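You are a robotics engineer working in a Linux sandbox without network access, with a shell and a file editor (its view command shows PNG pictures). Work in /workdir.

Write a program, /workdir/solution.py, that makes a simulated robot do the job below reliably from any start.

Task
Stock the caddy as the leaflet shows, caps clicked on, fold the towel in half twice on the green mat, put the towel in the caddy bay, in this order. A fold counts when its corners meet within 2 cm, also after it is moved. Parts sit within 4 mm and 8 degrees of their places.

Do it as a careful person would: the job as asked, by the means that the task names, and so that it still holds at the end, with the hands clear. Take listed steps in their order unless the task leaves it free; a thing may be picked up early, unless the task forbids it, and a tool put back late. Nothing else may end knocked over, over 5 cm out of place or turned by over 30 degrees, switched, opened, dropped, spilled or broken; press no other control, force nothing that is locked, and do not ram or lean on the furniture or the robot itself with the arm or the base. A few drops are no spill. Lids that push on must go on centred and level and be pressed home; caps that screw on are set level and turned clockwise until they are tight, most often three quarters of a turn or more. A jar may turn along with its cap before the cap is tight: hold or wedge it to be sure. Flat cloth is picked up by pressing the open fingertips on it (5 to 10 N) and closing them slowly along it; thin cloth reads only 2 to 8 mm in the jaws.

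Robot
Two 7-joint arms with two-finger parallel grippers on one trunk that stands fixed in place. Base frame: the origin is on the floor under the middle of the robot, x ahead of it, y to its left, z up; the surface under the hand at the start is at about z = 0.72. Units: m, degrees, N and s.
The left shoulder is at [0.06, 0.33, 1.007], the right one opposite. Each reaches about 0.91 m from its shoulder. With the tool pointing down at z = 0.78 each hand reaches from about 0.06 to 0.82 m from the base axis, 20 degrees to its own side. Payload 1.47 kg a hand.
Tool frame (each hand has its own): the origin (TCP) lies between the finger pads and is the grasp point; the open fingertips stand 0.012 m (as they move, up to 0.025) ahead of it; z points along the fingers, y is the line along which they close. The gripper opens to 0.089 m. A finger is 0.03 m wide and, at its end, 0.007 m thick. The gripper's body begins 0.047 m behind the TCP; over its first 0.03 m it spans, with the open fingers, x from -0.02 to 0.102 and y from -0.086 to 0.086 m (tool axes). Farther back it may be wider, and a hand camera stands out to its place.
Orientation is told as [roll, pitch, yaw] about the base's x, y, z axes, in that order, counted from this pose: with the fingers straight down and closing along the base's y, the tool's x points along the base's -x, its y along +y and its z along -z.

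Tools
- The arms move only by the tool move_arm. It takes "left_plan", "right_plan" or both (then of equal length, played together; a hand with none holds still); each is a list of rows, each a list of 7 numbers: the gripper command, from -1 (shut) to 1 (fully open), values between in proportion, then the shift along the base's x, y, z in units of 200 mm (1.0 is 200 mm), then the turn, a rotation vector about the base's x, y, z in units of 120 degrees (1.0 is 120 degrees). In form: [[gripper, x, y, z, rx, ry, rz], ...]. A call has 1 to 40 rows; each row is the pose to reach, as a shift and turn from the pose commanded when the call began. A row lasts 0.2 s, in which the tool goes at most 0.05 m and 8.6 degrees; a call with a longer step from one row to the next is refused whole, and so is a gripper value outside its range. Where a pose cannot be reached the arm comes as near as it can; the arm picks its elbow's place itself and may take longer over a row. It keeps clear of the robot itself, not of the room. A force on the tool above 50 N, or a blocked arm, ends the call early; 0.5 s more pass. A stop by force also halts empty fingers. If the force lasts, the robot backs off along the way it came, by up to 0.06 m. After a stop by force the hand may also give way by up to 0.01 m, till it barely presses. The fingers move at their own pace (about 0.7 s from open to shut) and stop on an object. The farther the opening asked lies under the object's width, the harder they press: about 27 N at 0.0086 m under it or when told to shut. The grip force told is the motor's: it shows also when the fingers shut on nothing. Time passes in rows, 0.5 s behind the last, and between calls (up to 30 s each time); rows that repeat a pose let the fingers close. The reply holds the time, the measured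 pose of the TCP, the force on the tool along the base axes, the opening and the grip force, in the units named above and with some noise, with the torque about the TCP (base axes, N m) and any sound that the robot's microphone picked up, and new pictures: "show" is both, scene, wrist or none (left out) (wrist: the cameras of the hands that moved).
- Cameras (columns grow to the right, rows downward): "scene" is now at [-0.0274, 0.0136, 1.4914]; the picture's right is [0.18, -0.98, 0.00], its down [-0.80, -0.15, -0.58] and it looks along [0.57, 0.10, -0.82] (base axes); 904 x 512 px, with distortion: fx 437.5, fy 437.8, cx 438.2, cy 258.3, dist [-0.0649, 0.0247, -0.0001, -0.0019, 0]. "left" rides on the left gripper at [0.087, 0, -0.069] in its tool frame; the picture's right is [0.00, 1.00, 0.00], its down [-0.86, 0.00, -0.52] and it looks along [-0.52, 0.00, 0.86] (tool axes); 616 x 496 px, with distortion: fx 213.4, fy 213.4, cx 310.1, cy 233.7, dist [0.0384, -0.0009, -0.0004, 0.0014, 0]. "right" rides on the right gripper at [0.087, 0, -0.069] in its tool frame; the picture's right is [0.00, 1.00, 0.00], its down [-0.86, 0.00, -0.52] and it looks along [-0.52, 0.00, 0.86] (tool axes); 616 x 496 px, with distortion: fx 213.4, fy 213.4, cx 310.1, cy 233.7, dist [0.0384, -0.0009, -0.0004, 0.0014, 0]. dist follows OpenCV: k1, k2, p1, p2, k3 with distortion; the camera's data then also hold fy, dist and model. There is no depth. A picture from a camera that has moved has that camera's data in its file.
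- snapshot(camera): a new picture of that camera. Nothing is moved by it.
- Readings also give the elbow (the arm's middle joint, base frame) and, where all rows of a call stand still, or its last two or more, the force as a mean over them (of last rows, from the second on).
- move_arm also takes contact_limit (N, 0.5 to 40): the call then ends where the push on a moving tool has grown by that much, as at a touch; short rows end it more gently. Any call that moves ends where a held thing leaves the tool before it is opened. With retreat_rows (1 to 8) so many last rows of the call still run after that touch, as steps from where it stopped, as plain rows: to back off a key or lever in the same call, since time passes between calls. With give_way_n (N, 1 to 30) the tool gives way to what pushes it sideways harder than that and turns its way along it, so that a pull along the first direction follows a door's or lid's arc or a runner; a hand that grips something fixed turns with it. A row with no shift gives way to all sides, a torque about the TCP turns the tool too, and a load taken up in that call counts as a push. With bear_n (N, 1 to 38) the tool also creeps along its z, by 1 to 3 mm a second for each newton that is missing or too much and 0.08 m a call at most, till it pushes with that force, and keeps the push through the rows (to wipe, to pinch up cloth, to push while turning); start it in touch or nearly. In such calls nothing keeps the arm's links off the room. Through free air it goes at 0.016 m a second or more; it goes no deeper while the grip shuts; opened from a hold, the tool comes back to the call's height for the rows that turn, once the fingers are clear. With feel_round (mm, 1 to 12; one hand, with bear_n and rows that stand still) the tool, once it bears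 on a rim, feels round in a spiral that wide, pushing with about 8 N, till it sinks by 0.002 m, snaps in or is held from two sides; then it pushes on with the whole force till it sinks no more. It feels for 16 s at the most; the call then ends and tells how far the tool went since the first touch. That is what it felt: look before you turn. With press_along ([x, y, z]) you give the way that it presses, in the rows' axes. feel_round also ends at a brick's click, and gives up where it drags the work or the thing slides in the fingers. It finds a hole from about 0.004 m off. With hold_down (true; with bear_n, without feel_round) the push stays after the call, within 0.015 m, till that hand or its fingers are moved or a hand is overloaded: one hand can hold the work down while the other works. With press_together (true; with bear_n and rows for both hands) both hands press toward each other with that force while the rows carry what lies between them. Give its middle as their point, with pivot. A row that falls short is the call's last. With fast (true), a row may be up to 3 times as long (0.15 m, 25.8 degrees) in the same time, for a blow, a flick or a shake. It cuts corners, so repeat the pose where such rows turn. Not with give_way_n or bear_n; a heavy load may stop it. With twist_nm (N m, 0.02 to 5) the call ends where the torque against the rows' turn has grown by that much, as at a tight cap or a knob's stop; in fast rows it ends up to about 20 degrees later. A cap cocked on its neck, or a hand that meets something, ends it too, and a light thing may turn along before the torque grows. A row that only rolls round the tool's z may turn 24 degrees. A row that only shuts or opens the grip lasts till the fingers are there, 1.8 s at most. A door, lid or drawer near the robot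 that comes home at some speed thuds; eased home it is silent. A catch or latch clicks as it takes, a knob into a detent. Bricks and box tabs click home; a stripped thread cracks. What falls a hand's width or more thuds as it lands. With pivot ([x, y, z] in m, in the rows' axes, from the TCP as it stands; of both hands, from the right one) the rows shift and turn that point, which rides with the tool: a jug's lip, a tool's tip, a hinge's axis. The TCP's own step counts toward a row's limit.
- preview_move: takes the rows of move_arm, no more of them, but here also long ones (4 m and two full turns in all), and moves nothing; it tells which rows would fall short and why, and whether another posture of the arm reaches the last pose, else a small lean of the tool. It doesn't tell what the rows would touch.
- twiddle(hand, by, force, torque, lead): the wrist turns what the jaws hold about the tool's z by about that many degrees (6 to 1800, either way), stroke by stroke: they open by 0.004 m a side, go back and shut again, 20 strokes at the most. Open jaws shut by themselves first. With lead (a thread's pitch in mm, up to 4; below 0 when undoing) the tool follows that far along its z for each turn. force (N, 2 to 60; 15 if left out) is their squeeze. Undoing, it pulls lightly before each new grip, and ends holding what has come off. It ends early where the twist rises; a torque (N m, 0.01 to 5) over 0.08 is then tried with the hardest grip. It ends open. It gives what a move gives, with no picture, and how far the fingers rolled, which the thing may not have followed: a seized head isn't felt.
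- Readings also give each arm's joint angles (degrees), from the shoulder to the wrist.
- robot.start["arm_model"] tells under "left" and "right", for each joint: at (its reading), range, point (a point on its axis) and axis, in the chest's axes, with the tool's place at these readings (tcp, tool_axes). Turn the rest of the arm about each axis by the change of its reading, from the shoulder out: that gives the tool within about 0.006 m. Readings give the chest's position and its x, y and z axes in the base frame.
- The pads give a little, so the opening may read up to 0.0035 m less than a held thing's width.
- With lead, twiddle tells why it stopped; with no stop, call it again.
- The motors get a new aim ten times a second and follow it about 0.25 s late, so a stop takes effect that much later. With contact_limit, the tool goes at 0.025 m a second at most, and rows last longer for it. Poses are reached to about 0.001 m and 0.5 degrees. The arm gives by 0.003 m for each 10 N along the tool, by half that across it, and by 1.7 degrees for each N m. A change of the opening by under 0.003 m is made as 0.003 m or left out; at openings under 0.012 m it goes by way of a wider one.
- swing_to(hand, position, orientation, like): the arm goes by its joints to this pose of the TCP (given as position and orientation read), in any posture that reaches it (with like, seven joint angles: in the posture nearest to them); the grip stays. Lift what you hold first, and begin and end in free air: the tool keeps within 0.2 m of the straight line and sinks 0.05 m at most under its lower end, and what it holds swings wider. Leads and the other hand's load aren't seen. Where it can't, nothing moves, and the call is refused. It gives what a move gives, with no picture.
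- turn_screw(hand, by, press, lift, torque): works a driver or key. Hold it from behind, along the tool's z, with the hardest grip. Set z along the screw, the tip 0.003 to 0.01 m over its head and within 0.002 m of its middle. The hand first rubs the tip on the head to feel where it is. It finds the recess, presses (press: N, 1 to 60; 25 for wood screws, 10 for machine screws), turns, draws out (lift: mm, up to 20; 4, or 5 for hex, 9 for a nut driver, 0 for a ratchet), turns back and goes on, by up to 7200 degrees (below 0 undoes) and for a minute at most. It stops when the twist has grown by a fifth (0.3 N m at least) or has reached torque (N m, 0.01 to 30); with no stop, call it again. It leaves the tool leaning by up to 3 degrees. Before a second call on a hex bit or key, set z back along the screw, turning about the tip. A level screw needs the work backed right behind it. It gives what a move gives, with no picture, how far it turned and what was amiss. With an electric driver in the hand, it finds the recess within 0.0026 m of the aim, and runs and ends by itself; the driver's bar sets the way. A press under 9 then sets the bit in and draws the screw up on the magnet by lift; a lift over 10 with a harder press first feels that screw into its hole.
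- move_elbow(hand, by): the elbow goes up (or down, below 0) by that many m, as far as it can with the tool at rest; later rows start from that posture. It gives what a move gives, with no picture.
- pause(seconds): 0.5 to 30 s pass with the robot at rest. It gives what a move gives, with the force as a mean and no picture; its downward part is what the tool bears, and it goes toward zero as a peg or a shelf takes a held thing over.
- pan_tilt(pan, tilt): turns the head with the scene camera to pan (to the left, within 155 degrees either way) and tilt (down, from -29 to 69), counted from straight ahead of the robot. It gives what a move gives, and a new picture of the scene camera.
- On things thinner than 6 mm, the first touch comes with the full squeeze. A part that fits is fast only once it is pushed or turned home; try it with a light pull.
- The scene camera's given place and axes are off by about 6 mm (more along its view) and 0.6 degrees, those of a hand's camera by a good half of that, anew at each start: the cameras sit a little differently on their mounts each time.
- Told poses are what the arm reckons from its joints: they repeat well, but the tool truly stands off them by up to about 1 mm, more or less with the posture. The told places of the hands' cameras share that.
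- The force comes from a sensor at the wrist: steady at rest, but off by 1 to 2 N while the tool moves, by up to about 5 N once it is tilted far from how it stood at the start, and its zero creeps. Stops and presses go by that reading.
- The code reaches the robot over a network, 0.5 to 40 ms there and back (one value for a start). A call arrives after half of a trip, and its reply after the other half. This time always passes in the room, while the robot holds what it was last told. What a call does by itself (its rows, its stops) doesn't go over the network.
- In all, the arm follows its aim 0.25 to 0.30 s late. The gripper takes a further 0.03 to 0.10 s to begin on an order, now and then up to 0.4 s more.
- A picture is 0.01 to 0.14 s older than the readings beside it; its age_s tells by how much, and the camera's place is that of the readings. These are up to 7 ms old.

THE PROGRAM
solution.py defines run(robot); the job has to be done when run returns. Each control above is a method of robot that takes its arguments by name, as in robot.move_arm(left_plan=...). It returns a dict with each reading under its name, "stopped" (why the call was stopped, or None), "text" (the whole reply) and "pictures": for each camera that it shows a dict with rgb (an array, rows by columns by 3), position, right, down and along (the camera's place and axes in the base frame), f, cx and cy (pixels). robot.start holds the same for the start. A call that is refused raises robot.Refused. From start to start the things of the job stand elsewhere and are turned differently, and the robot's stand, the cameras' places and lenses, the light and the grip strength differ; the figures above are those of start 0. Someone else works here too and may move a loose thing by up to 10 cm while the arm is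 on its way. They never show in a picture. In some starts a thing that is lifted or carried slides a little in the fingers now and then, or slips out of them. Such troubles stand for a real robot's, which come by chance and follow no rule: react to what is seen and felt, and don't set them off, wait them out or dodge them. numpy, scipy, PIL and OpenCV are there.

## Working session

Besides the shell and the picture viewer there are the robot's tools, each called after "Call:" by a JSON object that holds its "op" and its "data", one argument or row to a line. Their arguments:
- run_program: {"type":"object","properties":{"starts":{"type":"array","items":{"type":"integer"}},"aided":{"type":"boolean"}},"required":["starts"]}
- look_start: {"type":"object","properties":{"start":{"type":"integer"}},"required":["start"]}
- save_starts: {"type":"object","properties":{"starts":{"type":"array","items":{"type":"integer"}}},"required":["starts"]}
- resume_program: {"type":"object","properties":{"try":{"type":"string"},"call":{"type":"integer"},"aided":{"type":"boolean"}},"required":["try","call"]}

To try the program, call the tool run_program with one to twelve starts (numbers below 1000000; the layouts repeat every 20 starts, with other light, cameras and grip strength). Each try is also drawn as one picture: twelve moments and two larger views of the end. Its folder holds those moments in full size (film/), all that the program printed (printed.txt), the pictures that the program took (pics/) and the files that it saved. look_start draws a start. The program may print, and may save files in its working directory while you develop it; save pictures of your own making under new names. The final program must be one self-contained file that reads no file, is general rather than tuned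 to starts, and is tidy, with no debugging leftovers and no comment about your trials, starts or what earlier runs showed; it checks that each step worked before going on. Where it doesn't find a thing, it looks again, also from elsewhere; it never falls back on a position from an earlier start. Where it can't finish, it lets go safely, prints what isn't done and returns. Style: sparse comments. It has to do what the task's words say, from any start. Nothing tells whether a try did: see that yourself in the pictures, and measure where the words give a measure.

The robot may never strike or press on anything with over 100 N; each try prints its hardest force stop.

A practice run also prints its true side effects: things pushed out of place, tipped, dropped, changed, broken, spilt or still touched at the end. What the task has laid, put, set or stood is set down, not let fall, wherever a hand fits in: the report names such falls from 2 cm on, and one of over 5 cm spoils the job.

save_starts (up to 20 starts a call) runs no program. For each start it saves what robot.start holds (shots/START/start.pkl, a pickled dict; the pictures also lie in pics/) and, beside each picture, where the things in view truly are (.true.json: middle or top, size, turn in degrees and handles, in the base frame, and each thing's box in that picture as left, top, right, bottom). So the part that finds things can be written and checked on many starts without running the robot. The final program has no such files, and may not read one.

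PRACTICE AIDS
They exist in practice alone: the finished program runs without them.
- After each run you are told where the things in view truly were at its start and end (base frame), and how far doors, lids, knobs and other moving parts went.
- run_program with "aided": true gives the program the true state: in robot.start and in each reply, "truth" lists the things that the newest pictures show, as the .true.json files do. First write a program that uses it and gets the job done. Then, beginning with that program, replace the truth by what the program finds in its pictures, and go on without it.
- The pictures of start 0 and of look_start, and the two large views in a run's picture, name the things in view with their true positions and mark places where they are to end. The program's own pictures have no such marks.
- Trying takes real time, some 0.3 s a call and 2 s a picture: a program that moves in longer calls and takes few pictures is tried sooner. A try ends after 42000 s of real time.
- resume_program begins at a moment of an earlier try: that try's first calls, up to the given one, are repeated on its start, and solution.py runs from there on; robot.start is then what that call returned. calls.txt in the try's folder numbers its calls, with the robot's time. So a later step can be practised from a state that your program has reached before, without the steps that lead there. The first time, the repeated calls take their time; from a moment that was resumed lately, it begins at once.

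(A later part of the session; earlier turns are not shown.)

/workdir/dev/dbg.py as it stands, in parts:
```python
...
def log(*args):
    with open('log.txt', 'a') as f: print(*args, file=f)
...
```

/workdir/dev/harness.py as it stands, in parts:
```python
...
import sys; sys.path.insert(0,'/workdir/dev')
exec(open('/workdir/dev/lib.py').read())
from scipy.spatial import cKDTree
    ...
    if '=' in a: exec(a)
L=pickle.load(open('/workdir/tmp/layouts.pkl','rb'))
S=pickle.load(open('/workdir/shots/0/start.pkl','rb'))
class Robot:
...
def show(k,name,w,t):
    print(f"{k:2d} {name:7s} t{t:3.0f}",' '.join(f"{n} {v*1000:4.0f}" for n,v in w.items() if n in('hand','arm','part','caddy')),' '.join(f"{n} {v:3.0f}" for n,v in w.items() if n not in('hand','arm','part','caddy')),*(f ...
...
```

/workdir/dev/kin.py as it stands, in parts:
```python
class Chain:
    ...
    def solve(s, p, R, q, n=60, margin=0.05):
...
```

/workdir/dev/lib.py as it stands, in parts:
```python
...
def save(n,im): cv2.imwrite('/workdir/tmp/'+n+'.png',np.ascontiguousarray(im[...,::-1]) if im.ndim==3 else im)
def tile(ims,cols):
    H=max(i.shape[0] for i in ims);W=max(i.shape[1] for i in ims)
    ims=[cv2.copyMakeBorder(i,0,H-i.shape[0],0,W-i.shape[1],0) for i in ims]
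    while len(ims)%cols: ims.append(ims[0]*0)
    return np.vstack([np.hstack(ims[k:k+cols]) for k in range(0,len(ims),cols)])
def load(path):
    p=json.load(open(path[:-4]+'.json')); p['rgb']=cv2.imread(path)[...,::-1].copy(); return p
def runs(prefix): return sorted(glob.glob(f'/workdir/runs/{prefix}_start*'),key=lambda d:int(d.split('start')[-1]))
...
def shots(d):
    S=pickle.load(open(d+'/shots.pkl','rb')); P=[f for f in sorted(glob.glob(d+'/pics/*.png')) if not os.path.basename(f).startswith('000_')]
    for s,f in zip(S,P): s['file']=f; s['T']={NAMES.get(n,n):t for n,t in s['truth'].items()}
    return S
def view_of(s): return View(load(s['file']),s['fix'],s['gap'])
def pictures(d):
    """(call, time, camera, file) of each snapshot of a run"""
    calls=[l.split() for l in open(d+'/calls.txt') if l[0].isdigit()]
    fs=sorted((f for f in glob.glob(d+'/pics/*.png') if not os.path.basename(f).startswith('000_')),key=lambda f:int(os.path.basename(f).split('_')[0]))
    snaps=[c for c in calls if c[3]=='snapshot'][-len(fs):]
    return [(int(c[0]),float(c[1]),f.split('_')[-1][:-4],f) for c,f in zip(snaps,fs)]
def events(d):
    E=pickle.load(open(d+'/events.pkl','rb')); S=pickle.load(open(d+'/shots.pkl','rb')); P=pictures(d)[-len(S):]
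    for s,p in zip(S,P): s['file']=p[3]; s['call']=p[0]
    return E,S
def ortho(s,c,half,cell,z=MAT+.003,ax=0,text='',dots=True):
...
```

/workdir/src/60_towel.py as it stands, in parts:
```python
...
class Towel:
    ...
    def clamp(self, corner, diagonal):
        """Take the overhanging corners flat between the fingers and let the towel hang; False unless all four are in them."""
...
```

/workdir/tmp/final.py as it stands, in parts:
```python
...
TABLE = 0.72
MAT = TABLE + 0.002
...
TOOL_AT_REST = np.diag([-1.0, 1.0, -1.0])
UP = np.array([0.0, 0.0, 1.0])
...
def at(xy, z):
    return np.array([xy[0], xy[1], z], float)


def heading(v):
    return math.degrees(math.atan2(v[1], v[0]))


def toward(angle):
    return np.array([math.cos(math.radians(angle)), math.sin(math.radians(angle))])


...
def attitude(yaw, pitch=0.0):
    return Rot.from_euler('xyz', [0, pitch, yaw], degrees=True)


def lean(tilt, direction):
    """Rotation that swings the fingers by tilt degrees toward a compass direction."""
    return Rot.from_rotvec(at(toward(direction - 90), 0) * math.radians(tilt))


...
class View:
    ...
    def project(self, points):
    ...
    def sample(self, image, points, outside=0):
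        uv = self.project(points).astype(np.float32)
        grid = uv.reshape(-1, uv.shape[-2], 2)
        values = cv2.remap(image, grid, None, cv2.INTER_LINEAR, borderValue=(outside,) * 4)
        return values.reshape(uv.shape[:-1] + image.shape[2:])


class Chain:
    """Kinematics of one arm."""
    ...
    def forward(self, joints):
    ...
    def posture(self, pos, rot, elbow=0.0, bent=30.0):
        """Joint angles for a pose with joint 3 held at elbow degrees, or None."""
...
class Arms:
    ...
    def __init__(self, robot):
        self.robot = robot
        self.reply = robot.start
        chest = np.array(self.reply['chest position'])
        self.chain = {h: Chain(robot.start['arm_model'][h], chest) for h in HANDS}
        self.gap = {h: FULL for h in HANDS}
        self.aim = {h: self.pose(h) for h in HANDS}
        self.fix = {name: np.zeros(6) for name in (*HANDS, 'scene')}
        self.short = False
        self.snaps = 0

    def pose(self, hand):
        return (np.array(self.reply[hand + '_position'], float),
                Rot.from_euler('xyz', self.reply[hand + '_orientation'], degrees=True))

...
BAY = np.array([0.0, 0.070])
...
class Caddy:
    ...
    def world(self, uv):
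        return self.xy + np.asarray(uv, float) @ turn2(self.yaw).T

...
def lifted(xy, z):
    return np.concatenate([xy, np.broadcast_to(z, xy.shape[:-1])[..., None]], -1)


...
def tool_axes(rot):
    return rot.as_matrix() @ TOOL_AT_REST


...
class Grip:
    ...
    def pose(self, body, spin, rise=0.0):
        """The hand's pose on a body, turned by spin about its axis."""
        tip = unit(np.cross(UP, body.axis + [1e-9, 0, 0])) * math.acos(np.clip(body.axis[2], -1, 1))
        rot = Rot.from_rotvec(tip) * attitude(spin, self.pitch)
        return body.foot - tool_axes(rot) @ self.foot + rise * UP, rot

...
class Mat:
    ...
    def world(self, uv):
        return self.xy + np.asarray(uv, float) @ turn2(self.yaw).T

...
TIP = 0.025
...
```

```bash
cd /workdir && cat > dev/show.sh <<'E'
#!/bin/bash
r=$1; shift
for s in "$@"; do echo "== $s"; grep -E "STOCKED|STEP|EVEN|beside|hem|SQUARE|pushed [0-9]|  out |shut|laid|released|BAY|MISSED|DONE|END|!!|quad|seams|tail" /workdir/runs/${r}_start$s/log.txt | sed -n '/STOCKED/,$p' | sed -E 's/quad \[\[.*\]\] /quad /; s/np.float64//g; s/\{\} //; s/true over $//; s/; the commanded pose.*//; s/true corner/c/g; s/, /,/g; s/^ +/ /' | cut -c1-170; done
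E
chmod +x dev/show.sh; dev/show.sh 053 326 327 329 330 331 334 337
```

```text
== 326
STOCKED 355.3
STEP 386.2 loose
 quad sides [0.203 0.147 0.192 0.193] skew 0.002 gaps [0.017 0.042 0.02  0.022] filled 0.925
 tail 0.222 52 c 2 at 4 z 0.723
 tail 0.418 35 c 0 at 3 z 0.723
 seams {'left': 57,'right': 32} left ['c 1 at 4 z 0.723','c 3 at 11 z 0.729']
STEP 534.1 loose
 quad sides [0.342 0.272 0.319 0.289] skew 0.001 gaps [0.006 0.01  0.003 0.005] filled 0.994
STEP 576.8 strip
 quad sides [0.303 0.168 0.305 0.178] skew 0.007 gaps [0.016 0.002 0.016 0.008] filled 1.012
 EVEN 584.8 seen [-3,23] 18 true [[-14,9],[20,15]] z [11,1,14,1]
 EVEN 594.8 seen [6,5] -4 true [[-1,-3],[3,-4]] z [16,3,13,1]
 beside 0.49
MISSED 635.8 the fingers did not get both layers
STEP 643.7 strip
 quad sides [0.305 0.165 0.294 0.177] skew 0.020 gaps [0.011 0.009 0.003 0.012] filled 1.009
 EVEN 651.5 seen [-3,11] 20 true [[-22,16],[8,-5]] z [11,3,14,1]
 EVEN 663.0 seen [-11,7] -15 true [[-4,-1],[3,-4]] z [12,3,8,1]
 EVEN 672.9 seen [12,7] -5 true [[-2,-1],[3,-5]] z [15,4,13,1]
 EVEN 684.1 seen [2,6] -4 true [[-8,5],[2,-5]] z [12,3,13,1]
 beside 0.461
MISSED 720.8 the fingers did not get both layers
STEP 728.0 strip
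 quad sides [0.287 0.169 0.298 0.173] skew 0.003 gaps [0.014 0.006 0.005 0.009] filled 1.014
 EVEN 736.2 seen [-3,11] 18 true [[-15,15],[3,-3]] z [12,3,15,1]
 EVEN 747.5 seen [6,10] -12 true [[-4,2],[-1,-3]] z [15,4,13,1]
 EVEN 757.7 seen [2,2] 8 true [[-10,6],[-4,-15]] z [12,7,13,1]
 EVEN 767.9 seen [5,2] -18 true [[-2,-1],[-4,-15]] z [13,6,11,1]
 EVEN 777.8 seen [2,7] 7 true [[-10,6],[-1,-11]] z [13,7,14,1]
 beside 0.503
MISSED 818.2 the fingers did not get both layers
STEP 826.9 strip
 quad sides [0.275 0.166 0.317 0.182] skew 0.014 gaps [0.009 0.008 0.001 0.043] filled 0.977
STEP 826.9 spoilt
 quad sides [0.186 0.277 0.169 0.32 ] skew 0.013 gaps [0.046 0.008 0.008 0.005] filled 0.954
END 845.2
== 327
STOCKED 327.0
STEP 355.3 loose
 quad sides [0.22  0.134 0.198 0.204] skew 0.009 gaps [0.018 0.031 0.016 0.03 ] filled 0.917
 tail 0.384 30 c 1 at 3 z 0.723
 !! 398.2 ['stopped in row 2 (left hand): the held thing left the tool
 tail 0.41 41 c 3 at 5 z 0.728
 !! 428.7 ['stopped in row 2 (right hand): the held thing left the tool
 seams {'left': 11,'right': 31} right ['c 2 at 3 z 0.723','c 0 at 3 z 0.723']
STEP 504.9 loose
 quad sides [0.339 0.277 0.341 0.298] skew 0.000 gaps [0.006 0.013 0.011 0.006] filled 0.990
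STEP 549.2 strip
 quad sides [0.295 0.161 0.295 0.179] skew 0.004 gaps [0.008 0.001 0.003 0.007] filled 1.007
 EVEN 555.7 seen [-3,-3] 0 true [[-5,3],[-11,1]] z [8,1,2,2]
 EVEN 566.1 seen [6,-11] -2 true [[4,0],[-4,-1]] z [10,1,4,1]
 EVEN 577.0 seen [7,13] -2 true [[4,-2],[11,1]] z [9,6,4,2]
 EVEN 587.5 seen [6,3] -4 true [[2,-2],[2,-3]] z [9,4,4,2]
 beside 0.0
 hem 616.2 max 259 plies [[-4,3],[-258,3],[-257,2]] z [4,9,20,15] [0.0035,0.0041] 
STEP 644.6 packet
 quad sides [0.159 0.181 0.14  0.18 ] skew 0.025 gaps [0.024 0.004 0.001 0.   ] filled 1.026
 SQUARE 649.5 plies [[-3,3],[-1,3],[-12,0]] z [1,5,20,19] max 21 seen top [-20,-2] corner [4,-2] lowest [3,-1]
 SQUARE 659.2 plies [[1,5],[10,7],[5,8]] z [1,3,19,19] max 22 seen top [4,5] corner [15,0] lowest [3,-1]
 pushed 670.6 max 27 plies [[9,4],[20,6],[13,7]] z [1,3,18,18] [0.08,0.0] true over [-23,-17,-9,-15]
MISSED 674.2 the towel is not where it was
STEP 679.7 packet
 quad sides [0.124 0.182 0.123 0.171] skew 0.021 gaps [0.012 0.004 0.001 0.   ] filled 1.046
 SQUARE 684.8 plies [[9,4],[19,4],[13,6]] z [1,3,18,18] max 26 seen top [15,2] corner [25,0] lowest [25,0]
 pushed 695.1 max 28 plies [[10,5],[21,8],[14,8]] z [0,3,18,18] [0.0795,0.0] true over [3,9,17,11]
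 out 698.6 max 27 plies [[10,5],[18,8],[12,8]] z [0,3,18,18] [0.0296,0.0] {'over': 0.008} true over [3,9,15,9]
 pushed 706.4 max 25 plies [[7,5],[25,5],[24,3]] z [-27,-31,-27,-21] [0.0795,0.0] true over [31,34,50,50]
 out 709.9 max 27 plies [[8,6],[26,6],[22,2]] z [-30,-34,-30,-24] [0.0296,0.0] {'over': 0.053} true over [28,32,48,46]
 shut 720.1 max 44 plies [[9,6],[19,15],[26,-3]] z [-31,-34,2,4] [0.002,0.0] {'grip': 27.8} 
STEP 728.3 spoilt
 quad sides [0.19  0.15  0.193 0.084] skew 0.090 gaps [0.007 0.051 0.003 0.015] filled 0.913
 tail 0.225 48 c 2 at 10 z 0.729
 tail 0.416 80 c 0 at 3 z 0.728
 seams {'left': 90,'right': 142} right ['c 1 at 4 z 0.723','c 3 at 31 z 0.752']
 !! 828.8 ['right hand out of reach,approached as far as the arm can: row 12 (row 12: the arm would meet the other arm; short by 0.029 m and 8.0 degrees)'] [[70,58,-26,57
MISSED 828.8 a hand did not get there
 !! 829.5 ['right hand out of reach,approached as far as the arm can: row 1 (row 1: the arm would meet the other arm; short by 0.03 m and 7.0 degrees)'] [[70,58,-26,57,12
STEP 847.7 loose
 quad sides [0.167 0.139 0.12  0.105] skew 0.072 gaps [0.003 0.027 0.009 0.001] filled 0.979
END 867.1
== 329
STOCKED 362.4
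STEP 391.3 loose
 quad sides [0.211 0.204 0.124 0.187] skew 0.137 gaps [0.001 0.08  0.007 0.031] filled 0.846
 !! 407.5 ['stopped in row 2 (left hand): the held thing left the tool
 tail 0.162 37 c 1 at 5 z 0.724
 tail 0.403 55 c 0 at 4 z 0.724
 seams {'left': 46,'right': 23} left ['c 1 at 6 z 0.723','c 3 at 8 z 0.731']
STEP 550.2 loose
 quad sides [0.37  0.27  0.307 0.289] skew 0.035 gaps [0.017 0.021 0.005 0.011] filled 0.987
STEP 592.5 strip
 quad sides [0.297 0.175 0.299 0.172] skew 0.002 gaps [0.008 0.005 0.003 0.005] filled 1.022
 EVEN 598.8 seen [-3,-3] -9 true [[-3,-4],[-2,-9]] z [2,4,1,4]
 EVEN 609.5 seen [8,8] -7 true [[3,-1],[6,-7]] z [2,3,1,2]
 beside 0.012
 hem 632.8 max 279 plies [[-3,-4],[-264,7],[-278,10]] z [1,2,25,17] [0.0113,0.0039] 
STEP 662.0 packet
 quad sides [0.164 0.181 0.166 0.169] skew 0.015 gaps [0.018 0.011 0.001 0.006] filled 1.023
 SQUARE 666.8 plies [[-2,-3],[47,10],[-122,108]] z [1,2,9,22] max 196 seen top [48,8] corner [48,8] lowest [48,8]
 SQUARE 676.5 plies [[-1,-2],[44,17],[-123,108]] z [1,2,10,22] max 191 seen top [43,12] corner [43,12] lowest [43,12]
 SQUARE 686.1 plies [[-1,-1],[43,26],[-123,108]] z [1,3,10,22] max 186 seen top [41,17] corner [41,17] lowest [41,17]
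 pushed 696.6 max 132 plies [[7,2],[37,27],[-75,82]] z [3,3,7,52] [0.0796,0.0] true over [-34,-29,-16,-140]
MISSED 700.3 the towel is not where it was
STEP 706.4 packet
 quad sides [0.126 0.204 0.121 0.169] skew 0.045 gaps [0.012 0.005 0.011 0.006] filled 0.989
 SQUARE 712.2 plies [[6,1],[41,19],[-75,102]] z [5,4,7,38] max 146 seen top [41,15] corner [41,15] lowest [41,15]
 pushed 723.0 max 117 plies [[8,4],[11,19],[-81,64]] z [5,3,-2,50] [0.0803,0.0] true over [9,14,8,-93]
 out 727.1 max 114 plies [[9,5],[13,21],[-86,59]] z [6,3,-3,35] [0.03,0.0] {'over': 0.023} true over [9,14,9,-95]
 pushed 734.5 max 95 plies [[9,4],[10,22],[-56,52]] z [0,-5,-13,43] [0.0803,0.0] true over [22,27,19,-54]
 out 738.1 max 58 plies [[11,4],[-3,23],[45,30]] z [-2,-6,-15,-22] [0.0296,0.0] {'over': 0.049} true over [22,28,7,45]
 shut 752.7 max 49 plies [[11,4],[2,18],[39,31]] z [0,-3,-9,3] [0.0027,0.0] {'grip': 25.8} 
STEP 761.3 spoilt
 quad sides [0.117 0.164 0.148 0.212] skew 0.058 gaps [0.013 0.008 0.019 0.002] filled 0.970
END 777.6
== 330
STOCKED 314.7
STEP 343.9 loose
 quad sides [0.152 0.164 0.225 0.184] skew 0.046 gaps [0.006 0.002 0.041 0.025] filled 0.937
 tail 0.39 32 c 1 at 9 z 0.728
 tail 0.403 30 c 3 at 5 z 0.724
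 !! 418.5 ['stopped in row 3 (right hand): the held thing left the tool
 seams {'left': 6,'right': 14} right ['c 2 at 5 z 0.723','c 0 at 10 z 0.726']
STEP 501.7 loose
 quad sides [0.349 0.291 0.344 0.291] skew 0.025 gaps [0.004 0.007 0.009 0.009] filled 0.998
STEP 541.3 strip
 quad sides [0.298 0.174 0.312 0.173] skew 0.014 gaps [0.009 0.011 0.006 0.02 ] filled 1.003
 EVEN 549.9 seen [30,2] -17 true [[27,-17],[-4,-14]] z [1,4,2,1]
 EVEN 559.9 seen [5,4] -4 true [[4,-5],[0,-1]] z [1,3,1,1]
 beside 0.0
 hem 587.2 max 261 plies [[1,1],[-259,15],[-259,15]] z [1,2,21,18] [0.0047,0.0047] 
STEP 615.1 packet
 quad sides [0.146 0.18  0.142 0.178] skew 0.009 gaps [0.006 0.003 0.002 0.001] filled 1.063
 SQUARE 620.6 plies [[0,1],[-1,2],[-11,-1]] z [1,2,14,15] max 18 seen top [-8,-2] corner [1,-2] lowest [5,0]
 SQUARE 630.5 plies [[2,1],[0,2],[-4,3]] z [1,2,14,17] max 17 seen top [-1,4] corner [2,-2] lowest [5,-1]
 pushed 642.1 max 26 plies [[4,0],[9,-2],[5,-1]] z [-14,-15,1,11] [0.0796,0.0] true over [24,28,33,29]
 out 645.8 max 27 plies [[4,0],[9,-2],[5,-1]] z [-14,-15,1,12] [0.0304,0.0] {'over': 0.034} true over [24,28,33,29]
 shut 655.3 max 9 plies [[5,-1],[8,0],[4,0]] z [5,7,8,9] [0.0044,0.0] {'grip': 27.5} 
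 laid 669.6 max 7 plies [[-2,-3],[-3,-5],[-1,-4]] z [43,45,45,42] [0.0044,0.0] 
 released 673.0 max 14 plies [[1,-6],[2,-9],[5,-8]] z [14,14,6,4] [0.0203,0.0] 
STEP 677.4 packet
 quad sides [0.121 0.184 0.153 0.174] skew 0.009 gaps [0.001 0.005 0.008 0.001] filled 1.067
 BAY 682.2 plies [[1,-6],[3,-8],[6,-8]] z [14,14,6,4] max 14 seen top [1,4] corner [4,-11] lowest 
DONE
END 687.1
== 331
STOCKED 284.0
STEP 314.2 loose
 quad sides [0.224 0.139 0.181 0.202] skew 0.077 gaps [0.015 0.05  0.009 0.043] filled 0.890
 tail 0.365 60 c 1 at 5 z 0.723
 tail 0.377 38 c 3 at 3 z 0.723
 tail 0.381 20 c 1 at 14 z 0.723
 seams {'left': 12,'right': 23} right ['c 0 at 5 z 0.725','c 2 at 11 z 0.732']
STEP 488.9 loose
 quad sides [0.351 0.297 0.323 0.265] skew 0.025 gaps [0.001 0.023 0.018 0.019] filled 0.971
 tail 0.413 40 c 0 at 3 z 0.723
 tail 0.406 57 c 2 at 8 z 0.739
 seams {'left': 36,'right': 16} right ['c 1 at 4 z 0.723','c 1 at 3 z 0.723']
STEP 638.8 loose
 quad sides [0.226 0.222 0.147 0.382] skew 0.012 gaps [0.008 0.023 0.021 0.003] filled 1.063
 !! 649.6 ['stopped in row 4 (left hand): the held thing left the tool
 tail 0.407 59 c 2 at 6 z 0.75
 !! 677.8 ['stopped in row 3 (left hand): the held thing left the tool
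 tail 0.412 27 c 0 at 8 z 0.733
 seams {'left': 68,'right': 102} right ['c 1 at 11 z 0.732','c 3 at 44 z 0.737']
STEP 779.8 loose
 quad sides [0.182 0.206 0.18  0.367] skew 0.016 gaps [0.002 0.025 0.026 0.001] filled 1.024
END 801.9
== 334
STOCKED 302.5
STEP 331.9 loose
 quad sides [0.205 0.176 0.2   0.22 ] skew 0.110 gaps [0.074 0.014 0.02  0.022] filled 0.855
 tail 0.406 40 c 1 at 6 z 0.727
 tail 0.419 25 c 3 at 3 z 0.723
 !! 404.0 ['stopped in row 3 (right hand): the held thing left the tool
 seams {'left': 7,'right': 22} right ['c 2 at 5 z 0.725','c 0 at 3 z 0.723']
STEP 477.2 loose
 quad sides [0.36  0.278 0.345 0.295] skew 0.022 gaps [0.005 0.014 0.004 0.007] filled 0.991
STEP 515.9 strip
 quad sides [0.3   0.176 0.317 0.18 ] skew 0.016 gaps [0.003 0.008 0.001 0.028] filled 1.020
 EVEN 523.2 seen [34,-3] -20 true [[30,-20],[-2,-18]] z [1,8,3,9]
 EVEN 534.5 seen [6,6] -13 true [[5,-6],[3,-13]] z [2,8,1,8]
 EVEN 544.6 seen [4,5] -6 true [[1,3],[3,-5]] z [3,8,1,7]
 beside 0.0
 hem 566.3 max 259 plies [[-8,-10],[-258,21],[-258,19]] z [5,1,21,17] [0.0036,0.0041] 
STEP 594.9 packet
 quad sides [0.145 0.18  0.152 0.172] skew 0.004 gaps [0.009 0.002 0.001 0.005] filled 1.050
 SQUARE 600.0 plies [[-7,-11],[-8,-1],[-22,-7]] z [3,1,19,13] max 25 seen top [-22,-12] corner [0,-12] lowest [-1,-2]
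 SQUARE 609.9 plies [[-7,-10],[-1,6],[-9,2]] z [3,1,20,14] max 26 seen top [-8,3] corner [0,-11] lowest [-1,-2]
 pushed 621.3 max 26 plies [[5,-7],[24,8],[11,3]] z [1,2,7,4] [0.0799,0.0] true over [-37,-29,-20,-29]
MISSED 625.2 the towel is not where it was
STEP 631.8 packet
 quad sides [0.087 0.18  0.1   0.173] skew 0.020 gaps [0.005 0.003 0.003 0.001] filled 1.007
STEP 631.8 spoilt
 quad sides [0.101 0.181 0.088 0.187] skew 0.021 gaps [0.008 0.007 0.005 0.003] filled 0.952
 tail 0.141 33 c 0 at 170 z 0.759
MISSED 666.5 the towel is not where it was
STEP 673.8 loose
 quad sides [0.109 0.176 0.12  0.231] skew 0.047 gaps [0.036 0.003 0.01  0.008] filled 0.891
 tail 0.272 32 c 2 at 3 z 0.723
 !! 712.2 ['stopped in row 1 (left hand): the held thing left the tool
 tail 0.414 33 c 0 at 2 z 0.723
 seams {'left': 40,'right': 39} right ['c 1 at 18 z 0.723','c 3 at 16 z 0.733']
STEP 810.7 loose
 quad sides [0.273 0.339 0.308 0.31 ] skew 0.022 gaps [0.001 0.001 0.026 0.007] filled 0.990
END 826.8
== 337
STOCKED 283.8
STEP 312.8 loose
 quad sides [0.17  0.162 0.196 0.188] skew 0.036 gaps [0.019 0.016 0.033 0.018] filled 0.935
 tail 0.408 40 c 1 at 7 z 0.729
 tail 0.418 31 c 3 at 4 z 0.724
 seams {'left': 6,'right': 20} right ['c 2 at 10 z 0.731','c 0 at 3 z 0.723']
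 !! 443.8 ['stopped in row 2 (left hand): the held thing left the tool
STEP 450.8 loose
 quad sides [0.344 0.293 0.349 0.292] skew 0.005 gaps [0.014 0.008 0.008 0.002] filled 0.989
STEP 494.9 strip
 quad sides [0.289 0.17  0.302 0.174] skew 0.006 gaps [0.013 0.012 0.001 0.012] filled 0.981
 EVEN 502.4 seen [7,-3] -6 true [[6,-5],[-2,-6]] z [2,10,1,4]
 EVEN 513.9 seen [5,6] -4 true [[3,-5],[3,-4]] z [2,8,1,4]
 beside 0.0
 hem 541.1 max 264 plies [[2,1],[-262,1],[-261,-2]] z [1,2,25,20] [0.0069,0.008] 
STEP 570.9 packet
 quad sides [0.144 0.18  0.143 0.178] skew 0.006 gaps [0.009 0.003 0.001 0.002] filled 1.049
 SQUARE 576.2 plies [[1,1],[-4,0],[-11,-5]] z [1,3,12,11] max 16 seen top [-14,-6] corner [0,-6] lowest [4,-1]
 SQUARE 585.9 plies [[5,5],[4,5],[1,6]] z [1,3,11,12] max 13 seen top [0,9] corner [5,-3] lowest [4,-2]
 pushed 597.7 max 15 plies [[7,-4],[6,-6],[5,-3]] z [1,3,12,15] [0.0799,0.0] true over [-44,-36,-36,-38]
MISSED 601.5 the towel is not where it was
STEP 608.0 packet
 quad sides [0.129 0.187 0.09  0.175] skew 0.004 gaps [0.01  0.013 0.008 0.001] filled 0.996
STEP 608.0 spoilt
 quad sides [0.182 0.13  0.193 0.088] skew 0.005 gaps [0.002 0.011 0.013 0.009] filled 0.961
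 tail 0.222 39 c 1 at 114 z 0.723
 tail 0.298 25 c 0 at 7 z 0.723
 tail 0.293 30 c 2 at 70 z 0.725
 tail 0.296 36 c 3 at 6 z 0.729
MISSED 750.9 no corner of the towel came free
STEP 762.6 loose
 quad sides [0.128 0.254 0.101 0.273] skew 0.090 gaps [0.017 0.029 0.035 0.013] filled 0.893
END 782.3
```

```bash
cd /workdir && cat > dev/t62.py <<'E'
exec(open('/workdir/dev/lib.py').read())
ims=[]
for d in runs('053'):
    try: E,S=events(d)
    except Exception: continue
    e=next((e for e in E if e['tag']=='pushed'),None)
    if not e: continue
    s=S[e['shot']]; v=view_of(s); c=v.project(at(e['tips'][0][:2]+.07*toward(120),MAT)).astype(int)
    im=cv2.resize(v.rgb[max(c[1]-75,0):c[1]+75,max(c[0]-90,0):c[0]+90],None,fx=2,fy=2,interpolation=cv2.INTER_CUBIC); cv2.putText(im,d[-3:],(2,14),0,.5,(255,255,255),1); ims.append(im)
save('a',tile(ims,3))
ims=[]
for d in runs('053'):
    try: E,S=events(d)
    except Exception: continue
    for e in [e for e in E if e['tag']=='beside'][:2]:
        s=S[e['shot']]; v=view_of(s); im=v.rgb[120:440,150:470].copy(); cv2.putText(im,d[-3:],(2,14),0,.5,(255,255,255),1); ims.append(im)
save('b',tile(ims,4))
E
python3 dev/t62.py
```

```text
(no output)
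```

View /workdir/tmp/a.png

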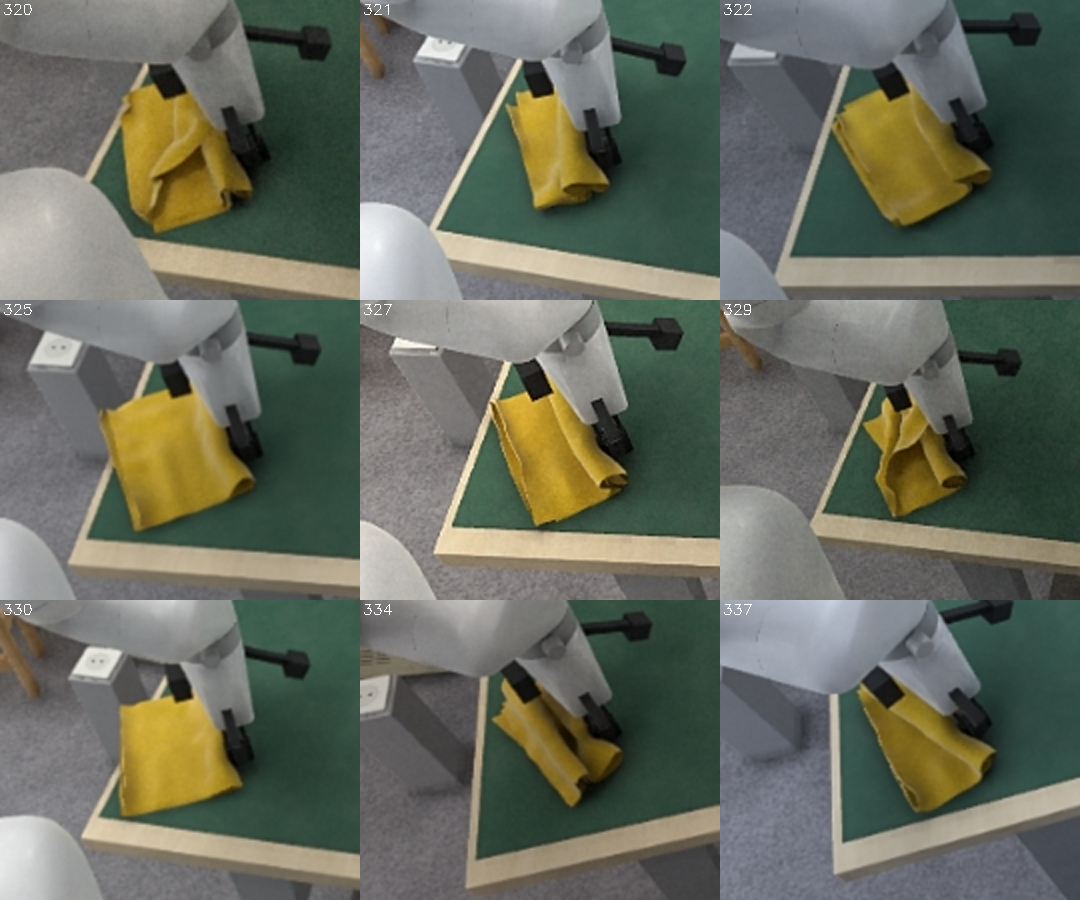

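View /workdir/tmp/b.png

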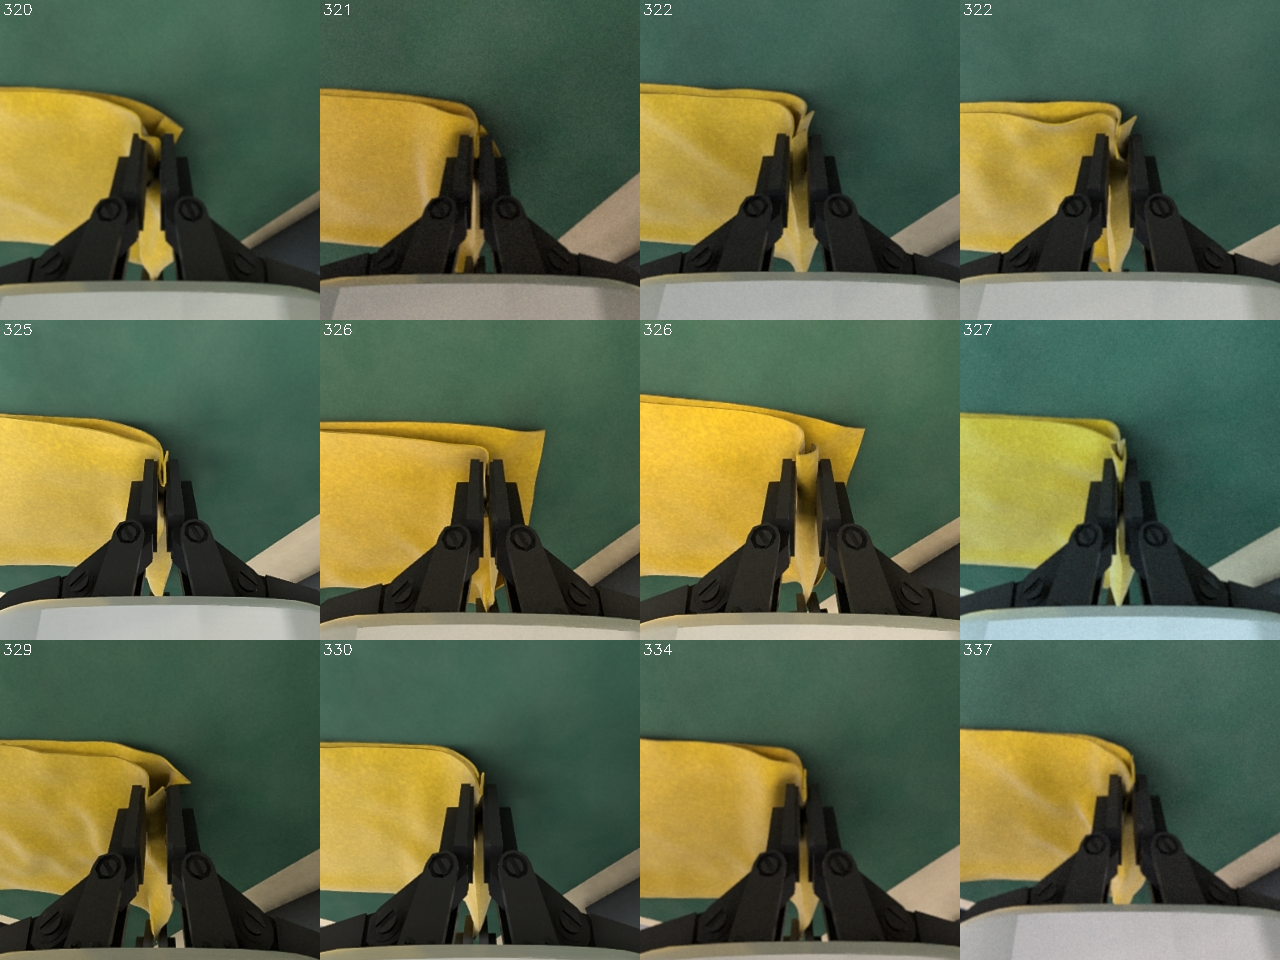

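```bash
cd /workdir
cp src/60_towel.py old/60_towel_v14.py
cat > dev/t63.py <<'E'
exec(open('/workdir/dev/lib.py').read())
ims=[]
for d in runs('053'):
    S=pickle.load(open(d+'/shots.pkl','rb')); P=pictures(d)[-len(S):]; st=pickle.load(open(d+'/states.pkl','rb'))
    for s,p in zip(S,P): s['file']=p[3]
    if not st: continue
    m=Mat(*st[0]['mat']); s=next(s for s in S if s['camera']=='scene' and s['t']>=st[0]['t']); v=view_of(s)
    us=np.arange(-.30,-.2,.0005); g=lifted(np.array([[m.world([u,w]) for u in us] for w in np.linspace(-.1,.1,30)]),TABLE)
    c=np.median(v.sample(v.rgb,g),0); br=c[:,0]-c[:,2]
    k=np.flatnonzero(br>(br.max()+br[:20].mean())/2)
    print(d[-3:],np.round(st[0]['mat'],3),'near table edge',us[k[0]].round(4),'mat edge',us[k[-1]].round(4))
    im=ortho(s,m.world([-.15,.15]),.4,.002,TABLE,0,d[-3:],False); ims.append(im)
save('a',tile(ims[:6],3))
E
python3 dev/t63.py
```

```text
320 [ 0.56   0.35  -0.205  0.462  0.402] near table edge -0.2675 mat edge -0.2305
321 [ 0.61   0.299 -0.273  0.46   0.4  ] near table edge -0.269 mat edge -0.2295
322 [ 0.56   0.249 -0.46   0.457  0.397] near table edge -0.266 mat edge -0.227
323 [ 0.56   0.249 -0.29   0.461  0.401] near table edge -0.2665 mat edge -0.23
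325 [ 0.61   0.25  -0.355  0.459  0.399] near table edge -0.2685 mat edge -0.229
326 [0.659 0.148 0.054 0.456 0.396] near table edge -0.269 mat edge -0.2275
327 [ 0.61   0.249 -0.331  0.459  0.399] near table edge -0.2675 mat edge -0.229
329 [ 0.56   0.249 -0.291  0.459  0.399] near table edge -0.2635 mat edge -0.229
330 [ 0.66   0.3   -0.462  0.459  0.4  ] near table edge -0.2695 mat edge -0.2285
331 [ 0.56   0.2   -0.26   0.459  0.399] near table edge -0.267 mat edge -0.229
334 [ 0.61   0.149 -0.244  0.46   0.4  ] near table edge -0.2685 mat edge -0.2295
337 [ 0.561  0.099 -0.015  0.465  0.404] near table edge -0.2715 mat edge -0.232
```

View /workdir/tmp/a.png

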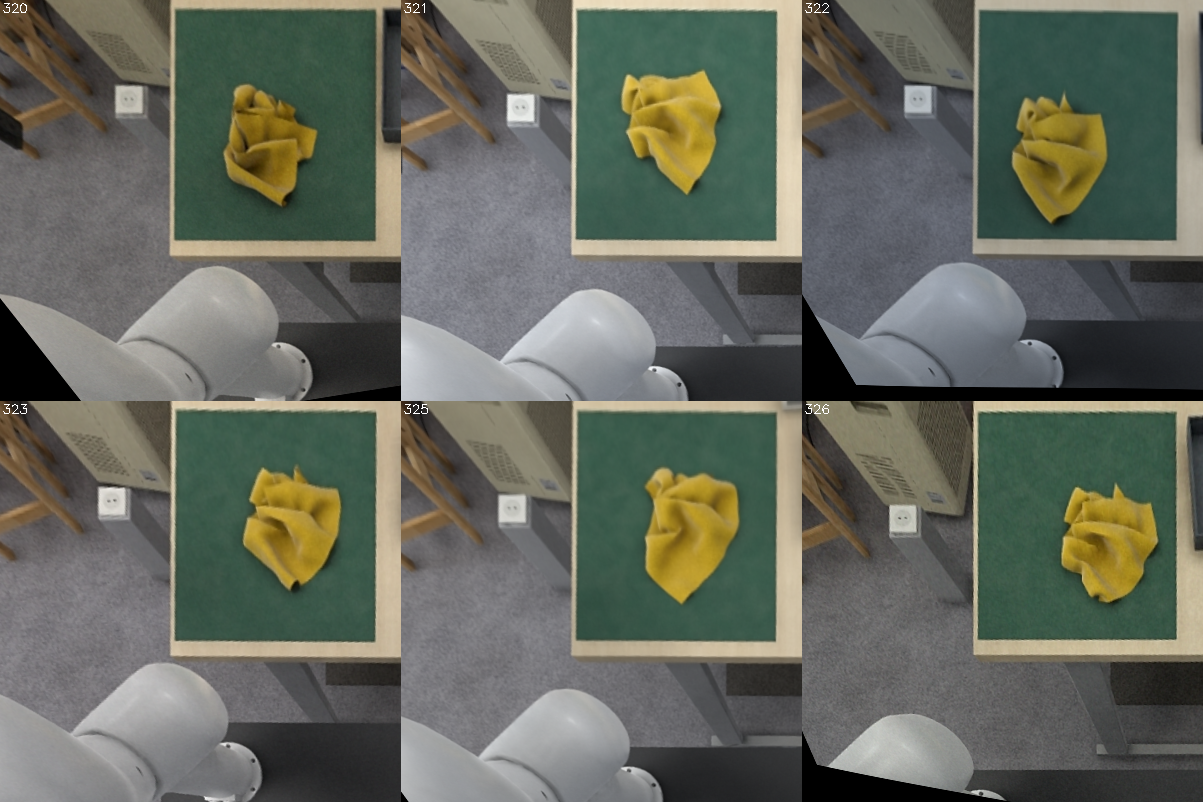

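```bash
cd /workdir && cat > dev/t64.py <<'E'
exec(open('/workdir/dev/lib.py').read())
S=pickle.load(open('/workdir/shots/0/start.pkl','rb')); L=pickle.load(open('/workdir/tmp/layouts.pkl','rb'))
C=Chain(S['arm_model']['left'],np.array(S['chest position']))
def track(j,pos,rot,hold=None):
    j=np.radians(j); aim=rot.as_matrix()@TOOL_AT_REST; free=[0,1,2,3,4,5,6] if hold is None else [0,1,3,4,5,6]
    for _ in range(100):
        tcp,tool,points,axes=C.forward(j); e=np.r_[pos-tcp,.3*cv2.Rodrigues(aim@tool.T)[0].ravel()]
        if np.linalg.norm(e)<3e-4: return np.degrees(j),points
        J=np.c_[np.cross(axes,tcp-points),.3*axes].T[:,free]; st=J.T@np.linalg.solve(J@J.T+1e-4*np.eye(6),e); j[free]+=st*min(1,.2/np.abs(st).max())
    print('no ik'); return np.degrees(j),points
def raw(tip,nose,pitch,roll):
    rot=lean(roll,nose+90)*attitude(nose+180,pitch); return tip+rot.apply(UP)*TIP,rot
for k in (0,2,17,6,10):
  for pitch,hold in ((10,0),(25,0),(25,None)):
    m=np.array(L[k]['mat']); A=m+[-.282,.0244]+.02*toward(0); way=toward(45)
    p=raw(at(A,.85),-135,0,0); j=C.posture(*p); out=[]
    if j is None: print('no start'); continue
    for t in np.linspace(0,1,20): j,P=track(j,*raw(at(A,.85-.13*t),-135,pitch*t,88*t),hold)
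    p0,r0=raw(at(A,.72),-135,pitch,88); ax=at(toward(135),0)
    for a in range(0,181,10):
        r=Rot.from_rotvec(ax*np.radians(a))*r0; tip=at(A+way*.135*(1-toward(a)[0]),.72+.115*toward(a)[1])
        j,P=track(j,tip+r.apply(UP)*TIP,r,hold)
        if a%90==0: out.append(f'{j.round().astype(int).tolist()} w{P[4].round(2).tolist()} e{P[3].round(2).tolist()}'.replace(' ',''))
    print(k,pitch,hold,*out,sep='\n   ' if 0 else '  ')
print(heading(-r.apply(UP)),heading(-r0.apply(UP)), tool_axes(r0).round(2), tool_axes(r).round(2))
E
python3 dev/t64.py
```

```text
0  10  0  [-71,50,0,138,54,83,-276]w[0.15,0.6,0.8]e[0.14,0.57,1.15]  [-68,42,0,129,66,104,-172]w[0.19,0.67,0.86]e[0.15,0.55,1.19]  [-63,61,0,107,83,94,-78]w[0.26,0.71,0.79]e[0.19,0.58,1.1]
0  25  0  [-64,51,0,130,46,87,-270]w[0.21,0.63,0.8]e[0.18,0.56,1.15]  [-68,56,0,121,67,116,-177]w[0.2,0.67,0.79]e[0.16,0.58,1.13]  [-62,56,0,121,98,91,-86]w[0.23,0.66,0.79]e[0.19,0.57,1.13]
0  25  None  [68,-66,-143,133,12,67,-240]w[0.17,0.62,0.79]e[-0.02,0.6,1.09]  [78,-64,-150,123,51,92,-165]w[0.19,0.66,0.79]e[0.03,0.61,1.1]  [92,-61,-156,121,84,71,-87]w[0.23,0.66,0.79]e[0.09,0.61,1.11]
2  10  0  [-60,52,0,150,67,79,-290]w[0.16,0.51,0.8]e[0.19,0.56,1.15]  [-60,38,0,144,73,99,-182]w[0.2,0.58,0.86]e[0.17,0.52,1.21]  [-55,56,0,123,90,92,-89]w[0.26,0.62,0.79]e[0.22,0.55,1.13]
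2  25  0  [-52,50,0,143,59,81,-280]w[0.22,0.53,0.8]e[0.22,0.53,1.15]  [-59,54,0,135,71,112,-189]w[0.21,0.58,0.79]e[0.2,0.56,1.14]  [-54,54,0,134,106,94,-97]w[0.23,0.57,0.79]e[0.22,0.55,1.14]
2  25  None  [64,-72,-143,148,6,49,-238]w[0.17,0.51,0.79]e[-0.04,0.6,1.06]  [71,-69,-143,139,47,76,-171]w[0.19,0.56,0.79]e[-0.0,0.61,1.07]  [83,-67,-145,133,86,58,-100]w[0.24,0.57,0.79]e[0.06,0.62,1.08]
17  10  0  [-19,60,0,158,104,98,-307]w[0.18,0.37,0.79]e[0.33,0.42,1.11]  [-35,37,0,160,95,102,-197]w[0.22,0.44,0.86]e[0.24,0.45,1.21]  [-36,54,0,139,108,96,-102]w[0.27,0.49,0.78]e[0.28,0.49,1.14]
17  25  0  [-18,54,0,152,92,89,-295]w[0.24,0.39,0.8]e[0.31,0.41,1.14]  [-34,56,0,148,88,116,-206]w[0.23,0.44,0.78]e[0.29,0.48,1.13]  [-30,56,0,148,127,107,-108]w[0.24,0.43,0.78]e[0.3,0.46,1.13]
17  25  None  [56,-98,-161,157,-43,24,-210]w[0.14,0.36,0.77]e[-0.08,0.57,0.92]  [44,-103,-149,156,7,36,-155]w[0.18,0.4,0.78]e[-0.12,0.54,0.9]  [39,-119,-140,148,52,-1,-107]w[0.24,0.43,0.78]e[-0.1,0.51,0.83]
6  10  0  [-21,51,0,148,104,93,-289]w[0.26,0.41,0.8]e[0.3,0.42,1.15]  [-31,37,0,145,102,100,-182]w[0.3,0.48,0.86]e[0.25,0.44,1.21]  [-32,56,0,122,113,91,-88]w[0.36,0.52,0.79]e[0.29,0.48,1.13]
6  25  0  [-22,50,0,139,89,88,-279]w[0.32,0.43,0.8]e[0.3,0.43,1.15]  [-31,54,0,135,98,116,-189]w[0.31,0.48,0.79]e[0.29,0.47,1.14]  [-26,54,0,133,133,96,-94]w[0.33,0.47,0.79]e[0.3,0.45,1.14]
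6  25  None  [21,61,-34,140,107,121,-275]w[0.31,0.43,0.8]e[0.33,0.26,1.11]  [-5,57,-21,136,112,135,-184]w[0.31,0.48,0.79]e[0.33,0.37,1.12]  [-23,54,-3,133,135,98,-92]w[0.33,0.46,0.79]e[0.31,0.44,1.14]
10  10  0  [-49,50,0,137,76,86,-277]w[0.25,0.55,0.8]e[0.23,0.53,1.15]  [-51,43,0,128,84,101,-171]w[0.29,0.62,0.86]e[0.21,0.51,1.19]  [-48,62,0,104,97,90,-76]w[0.35,0.66,0.78]e[0.25,0.54,1.1]
10  25  0  [-45,52,0,127,65,89,-268]w[0.3,0.58,0.8]e[0.25,0.52,1.15]  [-50,57,0,119,85,115,-175]w[0.3,0.62,0.79]e[0.23,0.54,1.12]  [-45,57,0,117,115,90,-84]w[0.33,0.6,0.79]e[0.25,0.53,1.12]
10  25  None  [-14,59,-28,125,79,112,-275]w[0.31,0.58,0.8]e[0.32,0.42,1.12]  [-28,60,-22,119,97,134,-175]w[0.3,0.62,0.79]e[0.3,0.48,1.11]  [-33,58,-11,118,122,98,-81]w[0.33,0.6,0.79]e[0.29,0.49,1.12]
-19.986624667389364 -70.01337533261064 [[-0.94 -0.02  0.34]
 [-0.34  0.02 -0.94]
 [ 0.01 -1.   -0.03]] [[ 0.34 -0.02  0.94]
 [ 0.94  0.02 -0.34]
 [-0.01  1.    0.03]]
```

```bash
cd /workdir && sed -n 1,30p src/40_mat.py && sed -n 84,96p src/40_mat.py && sed -n 1,19p src/35_grips.py
```

```text
# ---------------------------------------------------------------- the mat and the towel in pictures

class Mat:
    def __init__(self, x, y, yaw, depth, width):
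        self.xy, self.yaw, self.half = np.array([x, y], float), float(yaw), np.array([depth, width]) / 2

    def world(self, uv):
        return self.xy + np.asarray(uv, float) @ turn2(self.yaw).T

    def local(self, xy):
        return (np.asarray(xy, float) - self.xy) @ turn2(self.yaw)

    def holds(self, points):
        return (np.abs(self.local(np.mean(points, 0))) < self.half - 0.03).all()


def channels(view):
    return cv2.split(cv2.GaussianBlur(view.rgb.astype(np.float32), (0, 0), 0.7) + 1)


def green_map(view):
    r, g, b = channels(view)
    return ramp(g / r, 1.15, 1.3) * ramp(g / b, 0.9, 1.0) * ramp(g, 15, 25)


def yellow_map(view):
    r, g, b = channels(view)
    return ramp(b / np.minimum(r, g), 0.62, 0.42) * ramp(g / r, 1.3, 1.15) * ramp(g / r, 0.55, 0.62) * ramp(g, 20, 30)
    for reach in (0.03, 0.012, 0.005, 0.003):
        mat, fixed = unpack(state)
        rims = [mat_rims(view, mat, reach) for view in fixed]
        state = optimize.least_squares(misfit, state, args=(rims,), loss='cauchy', f_scale=reach / 4, x_scale=spread,
                                       max_nfev=15).x
    return Mat(*state[:5]), dict(zip(views, state[5:].reshape(-1, 6)))


def towel_in(view, centre, half, cell, z=MAT + 0.002):
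    grid = level_grid(centre, half, cell, z)
    mask = (view.sample(yellow_map(view), grid) > 0.5) & in_sight(view, view.project(grid))
    return Outline(grid[largest_patch(ndimage.binary_opening(mask))][:, :2], cell, view.pos - z * UP)



# ---------------------------------------------------------------- choosing grips

SPINS = np.arange(-345, 15, 15)
# Heights over a part's foot at which the fingers may end, best first.
GRIPS = {'can': (0.09, 0.102), 'pot': (0.04, 0.052), 'blue bottle': (0.042, 0.056), 'green bottle': (0.042, 0.056),
         'remover': (0.037, 0.042), 'swab tube': (0.042, 0.058), 'brush': (0.038, 0.058), 'lid': (0.003,),
         'red cap': (0.005, 0.013), 'blue cap': (0.005, 0.013), 'green cap': (0.005, 0.013)}


def finger_reach(gap):
    return math.sqrt(0.05 ** 2 - ((gap - 0.02) / 2) ** 2) - 0.0245


def tool_axes(rot):
    return rot.as_matrix() @ TOOL_AT_REST
```

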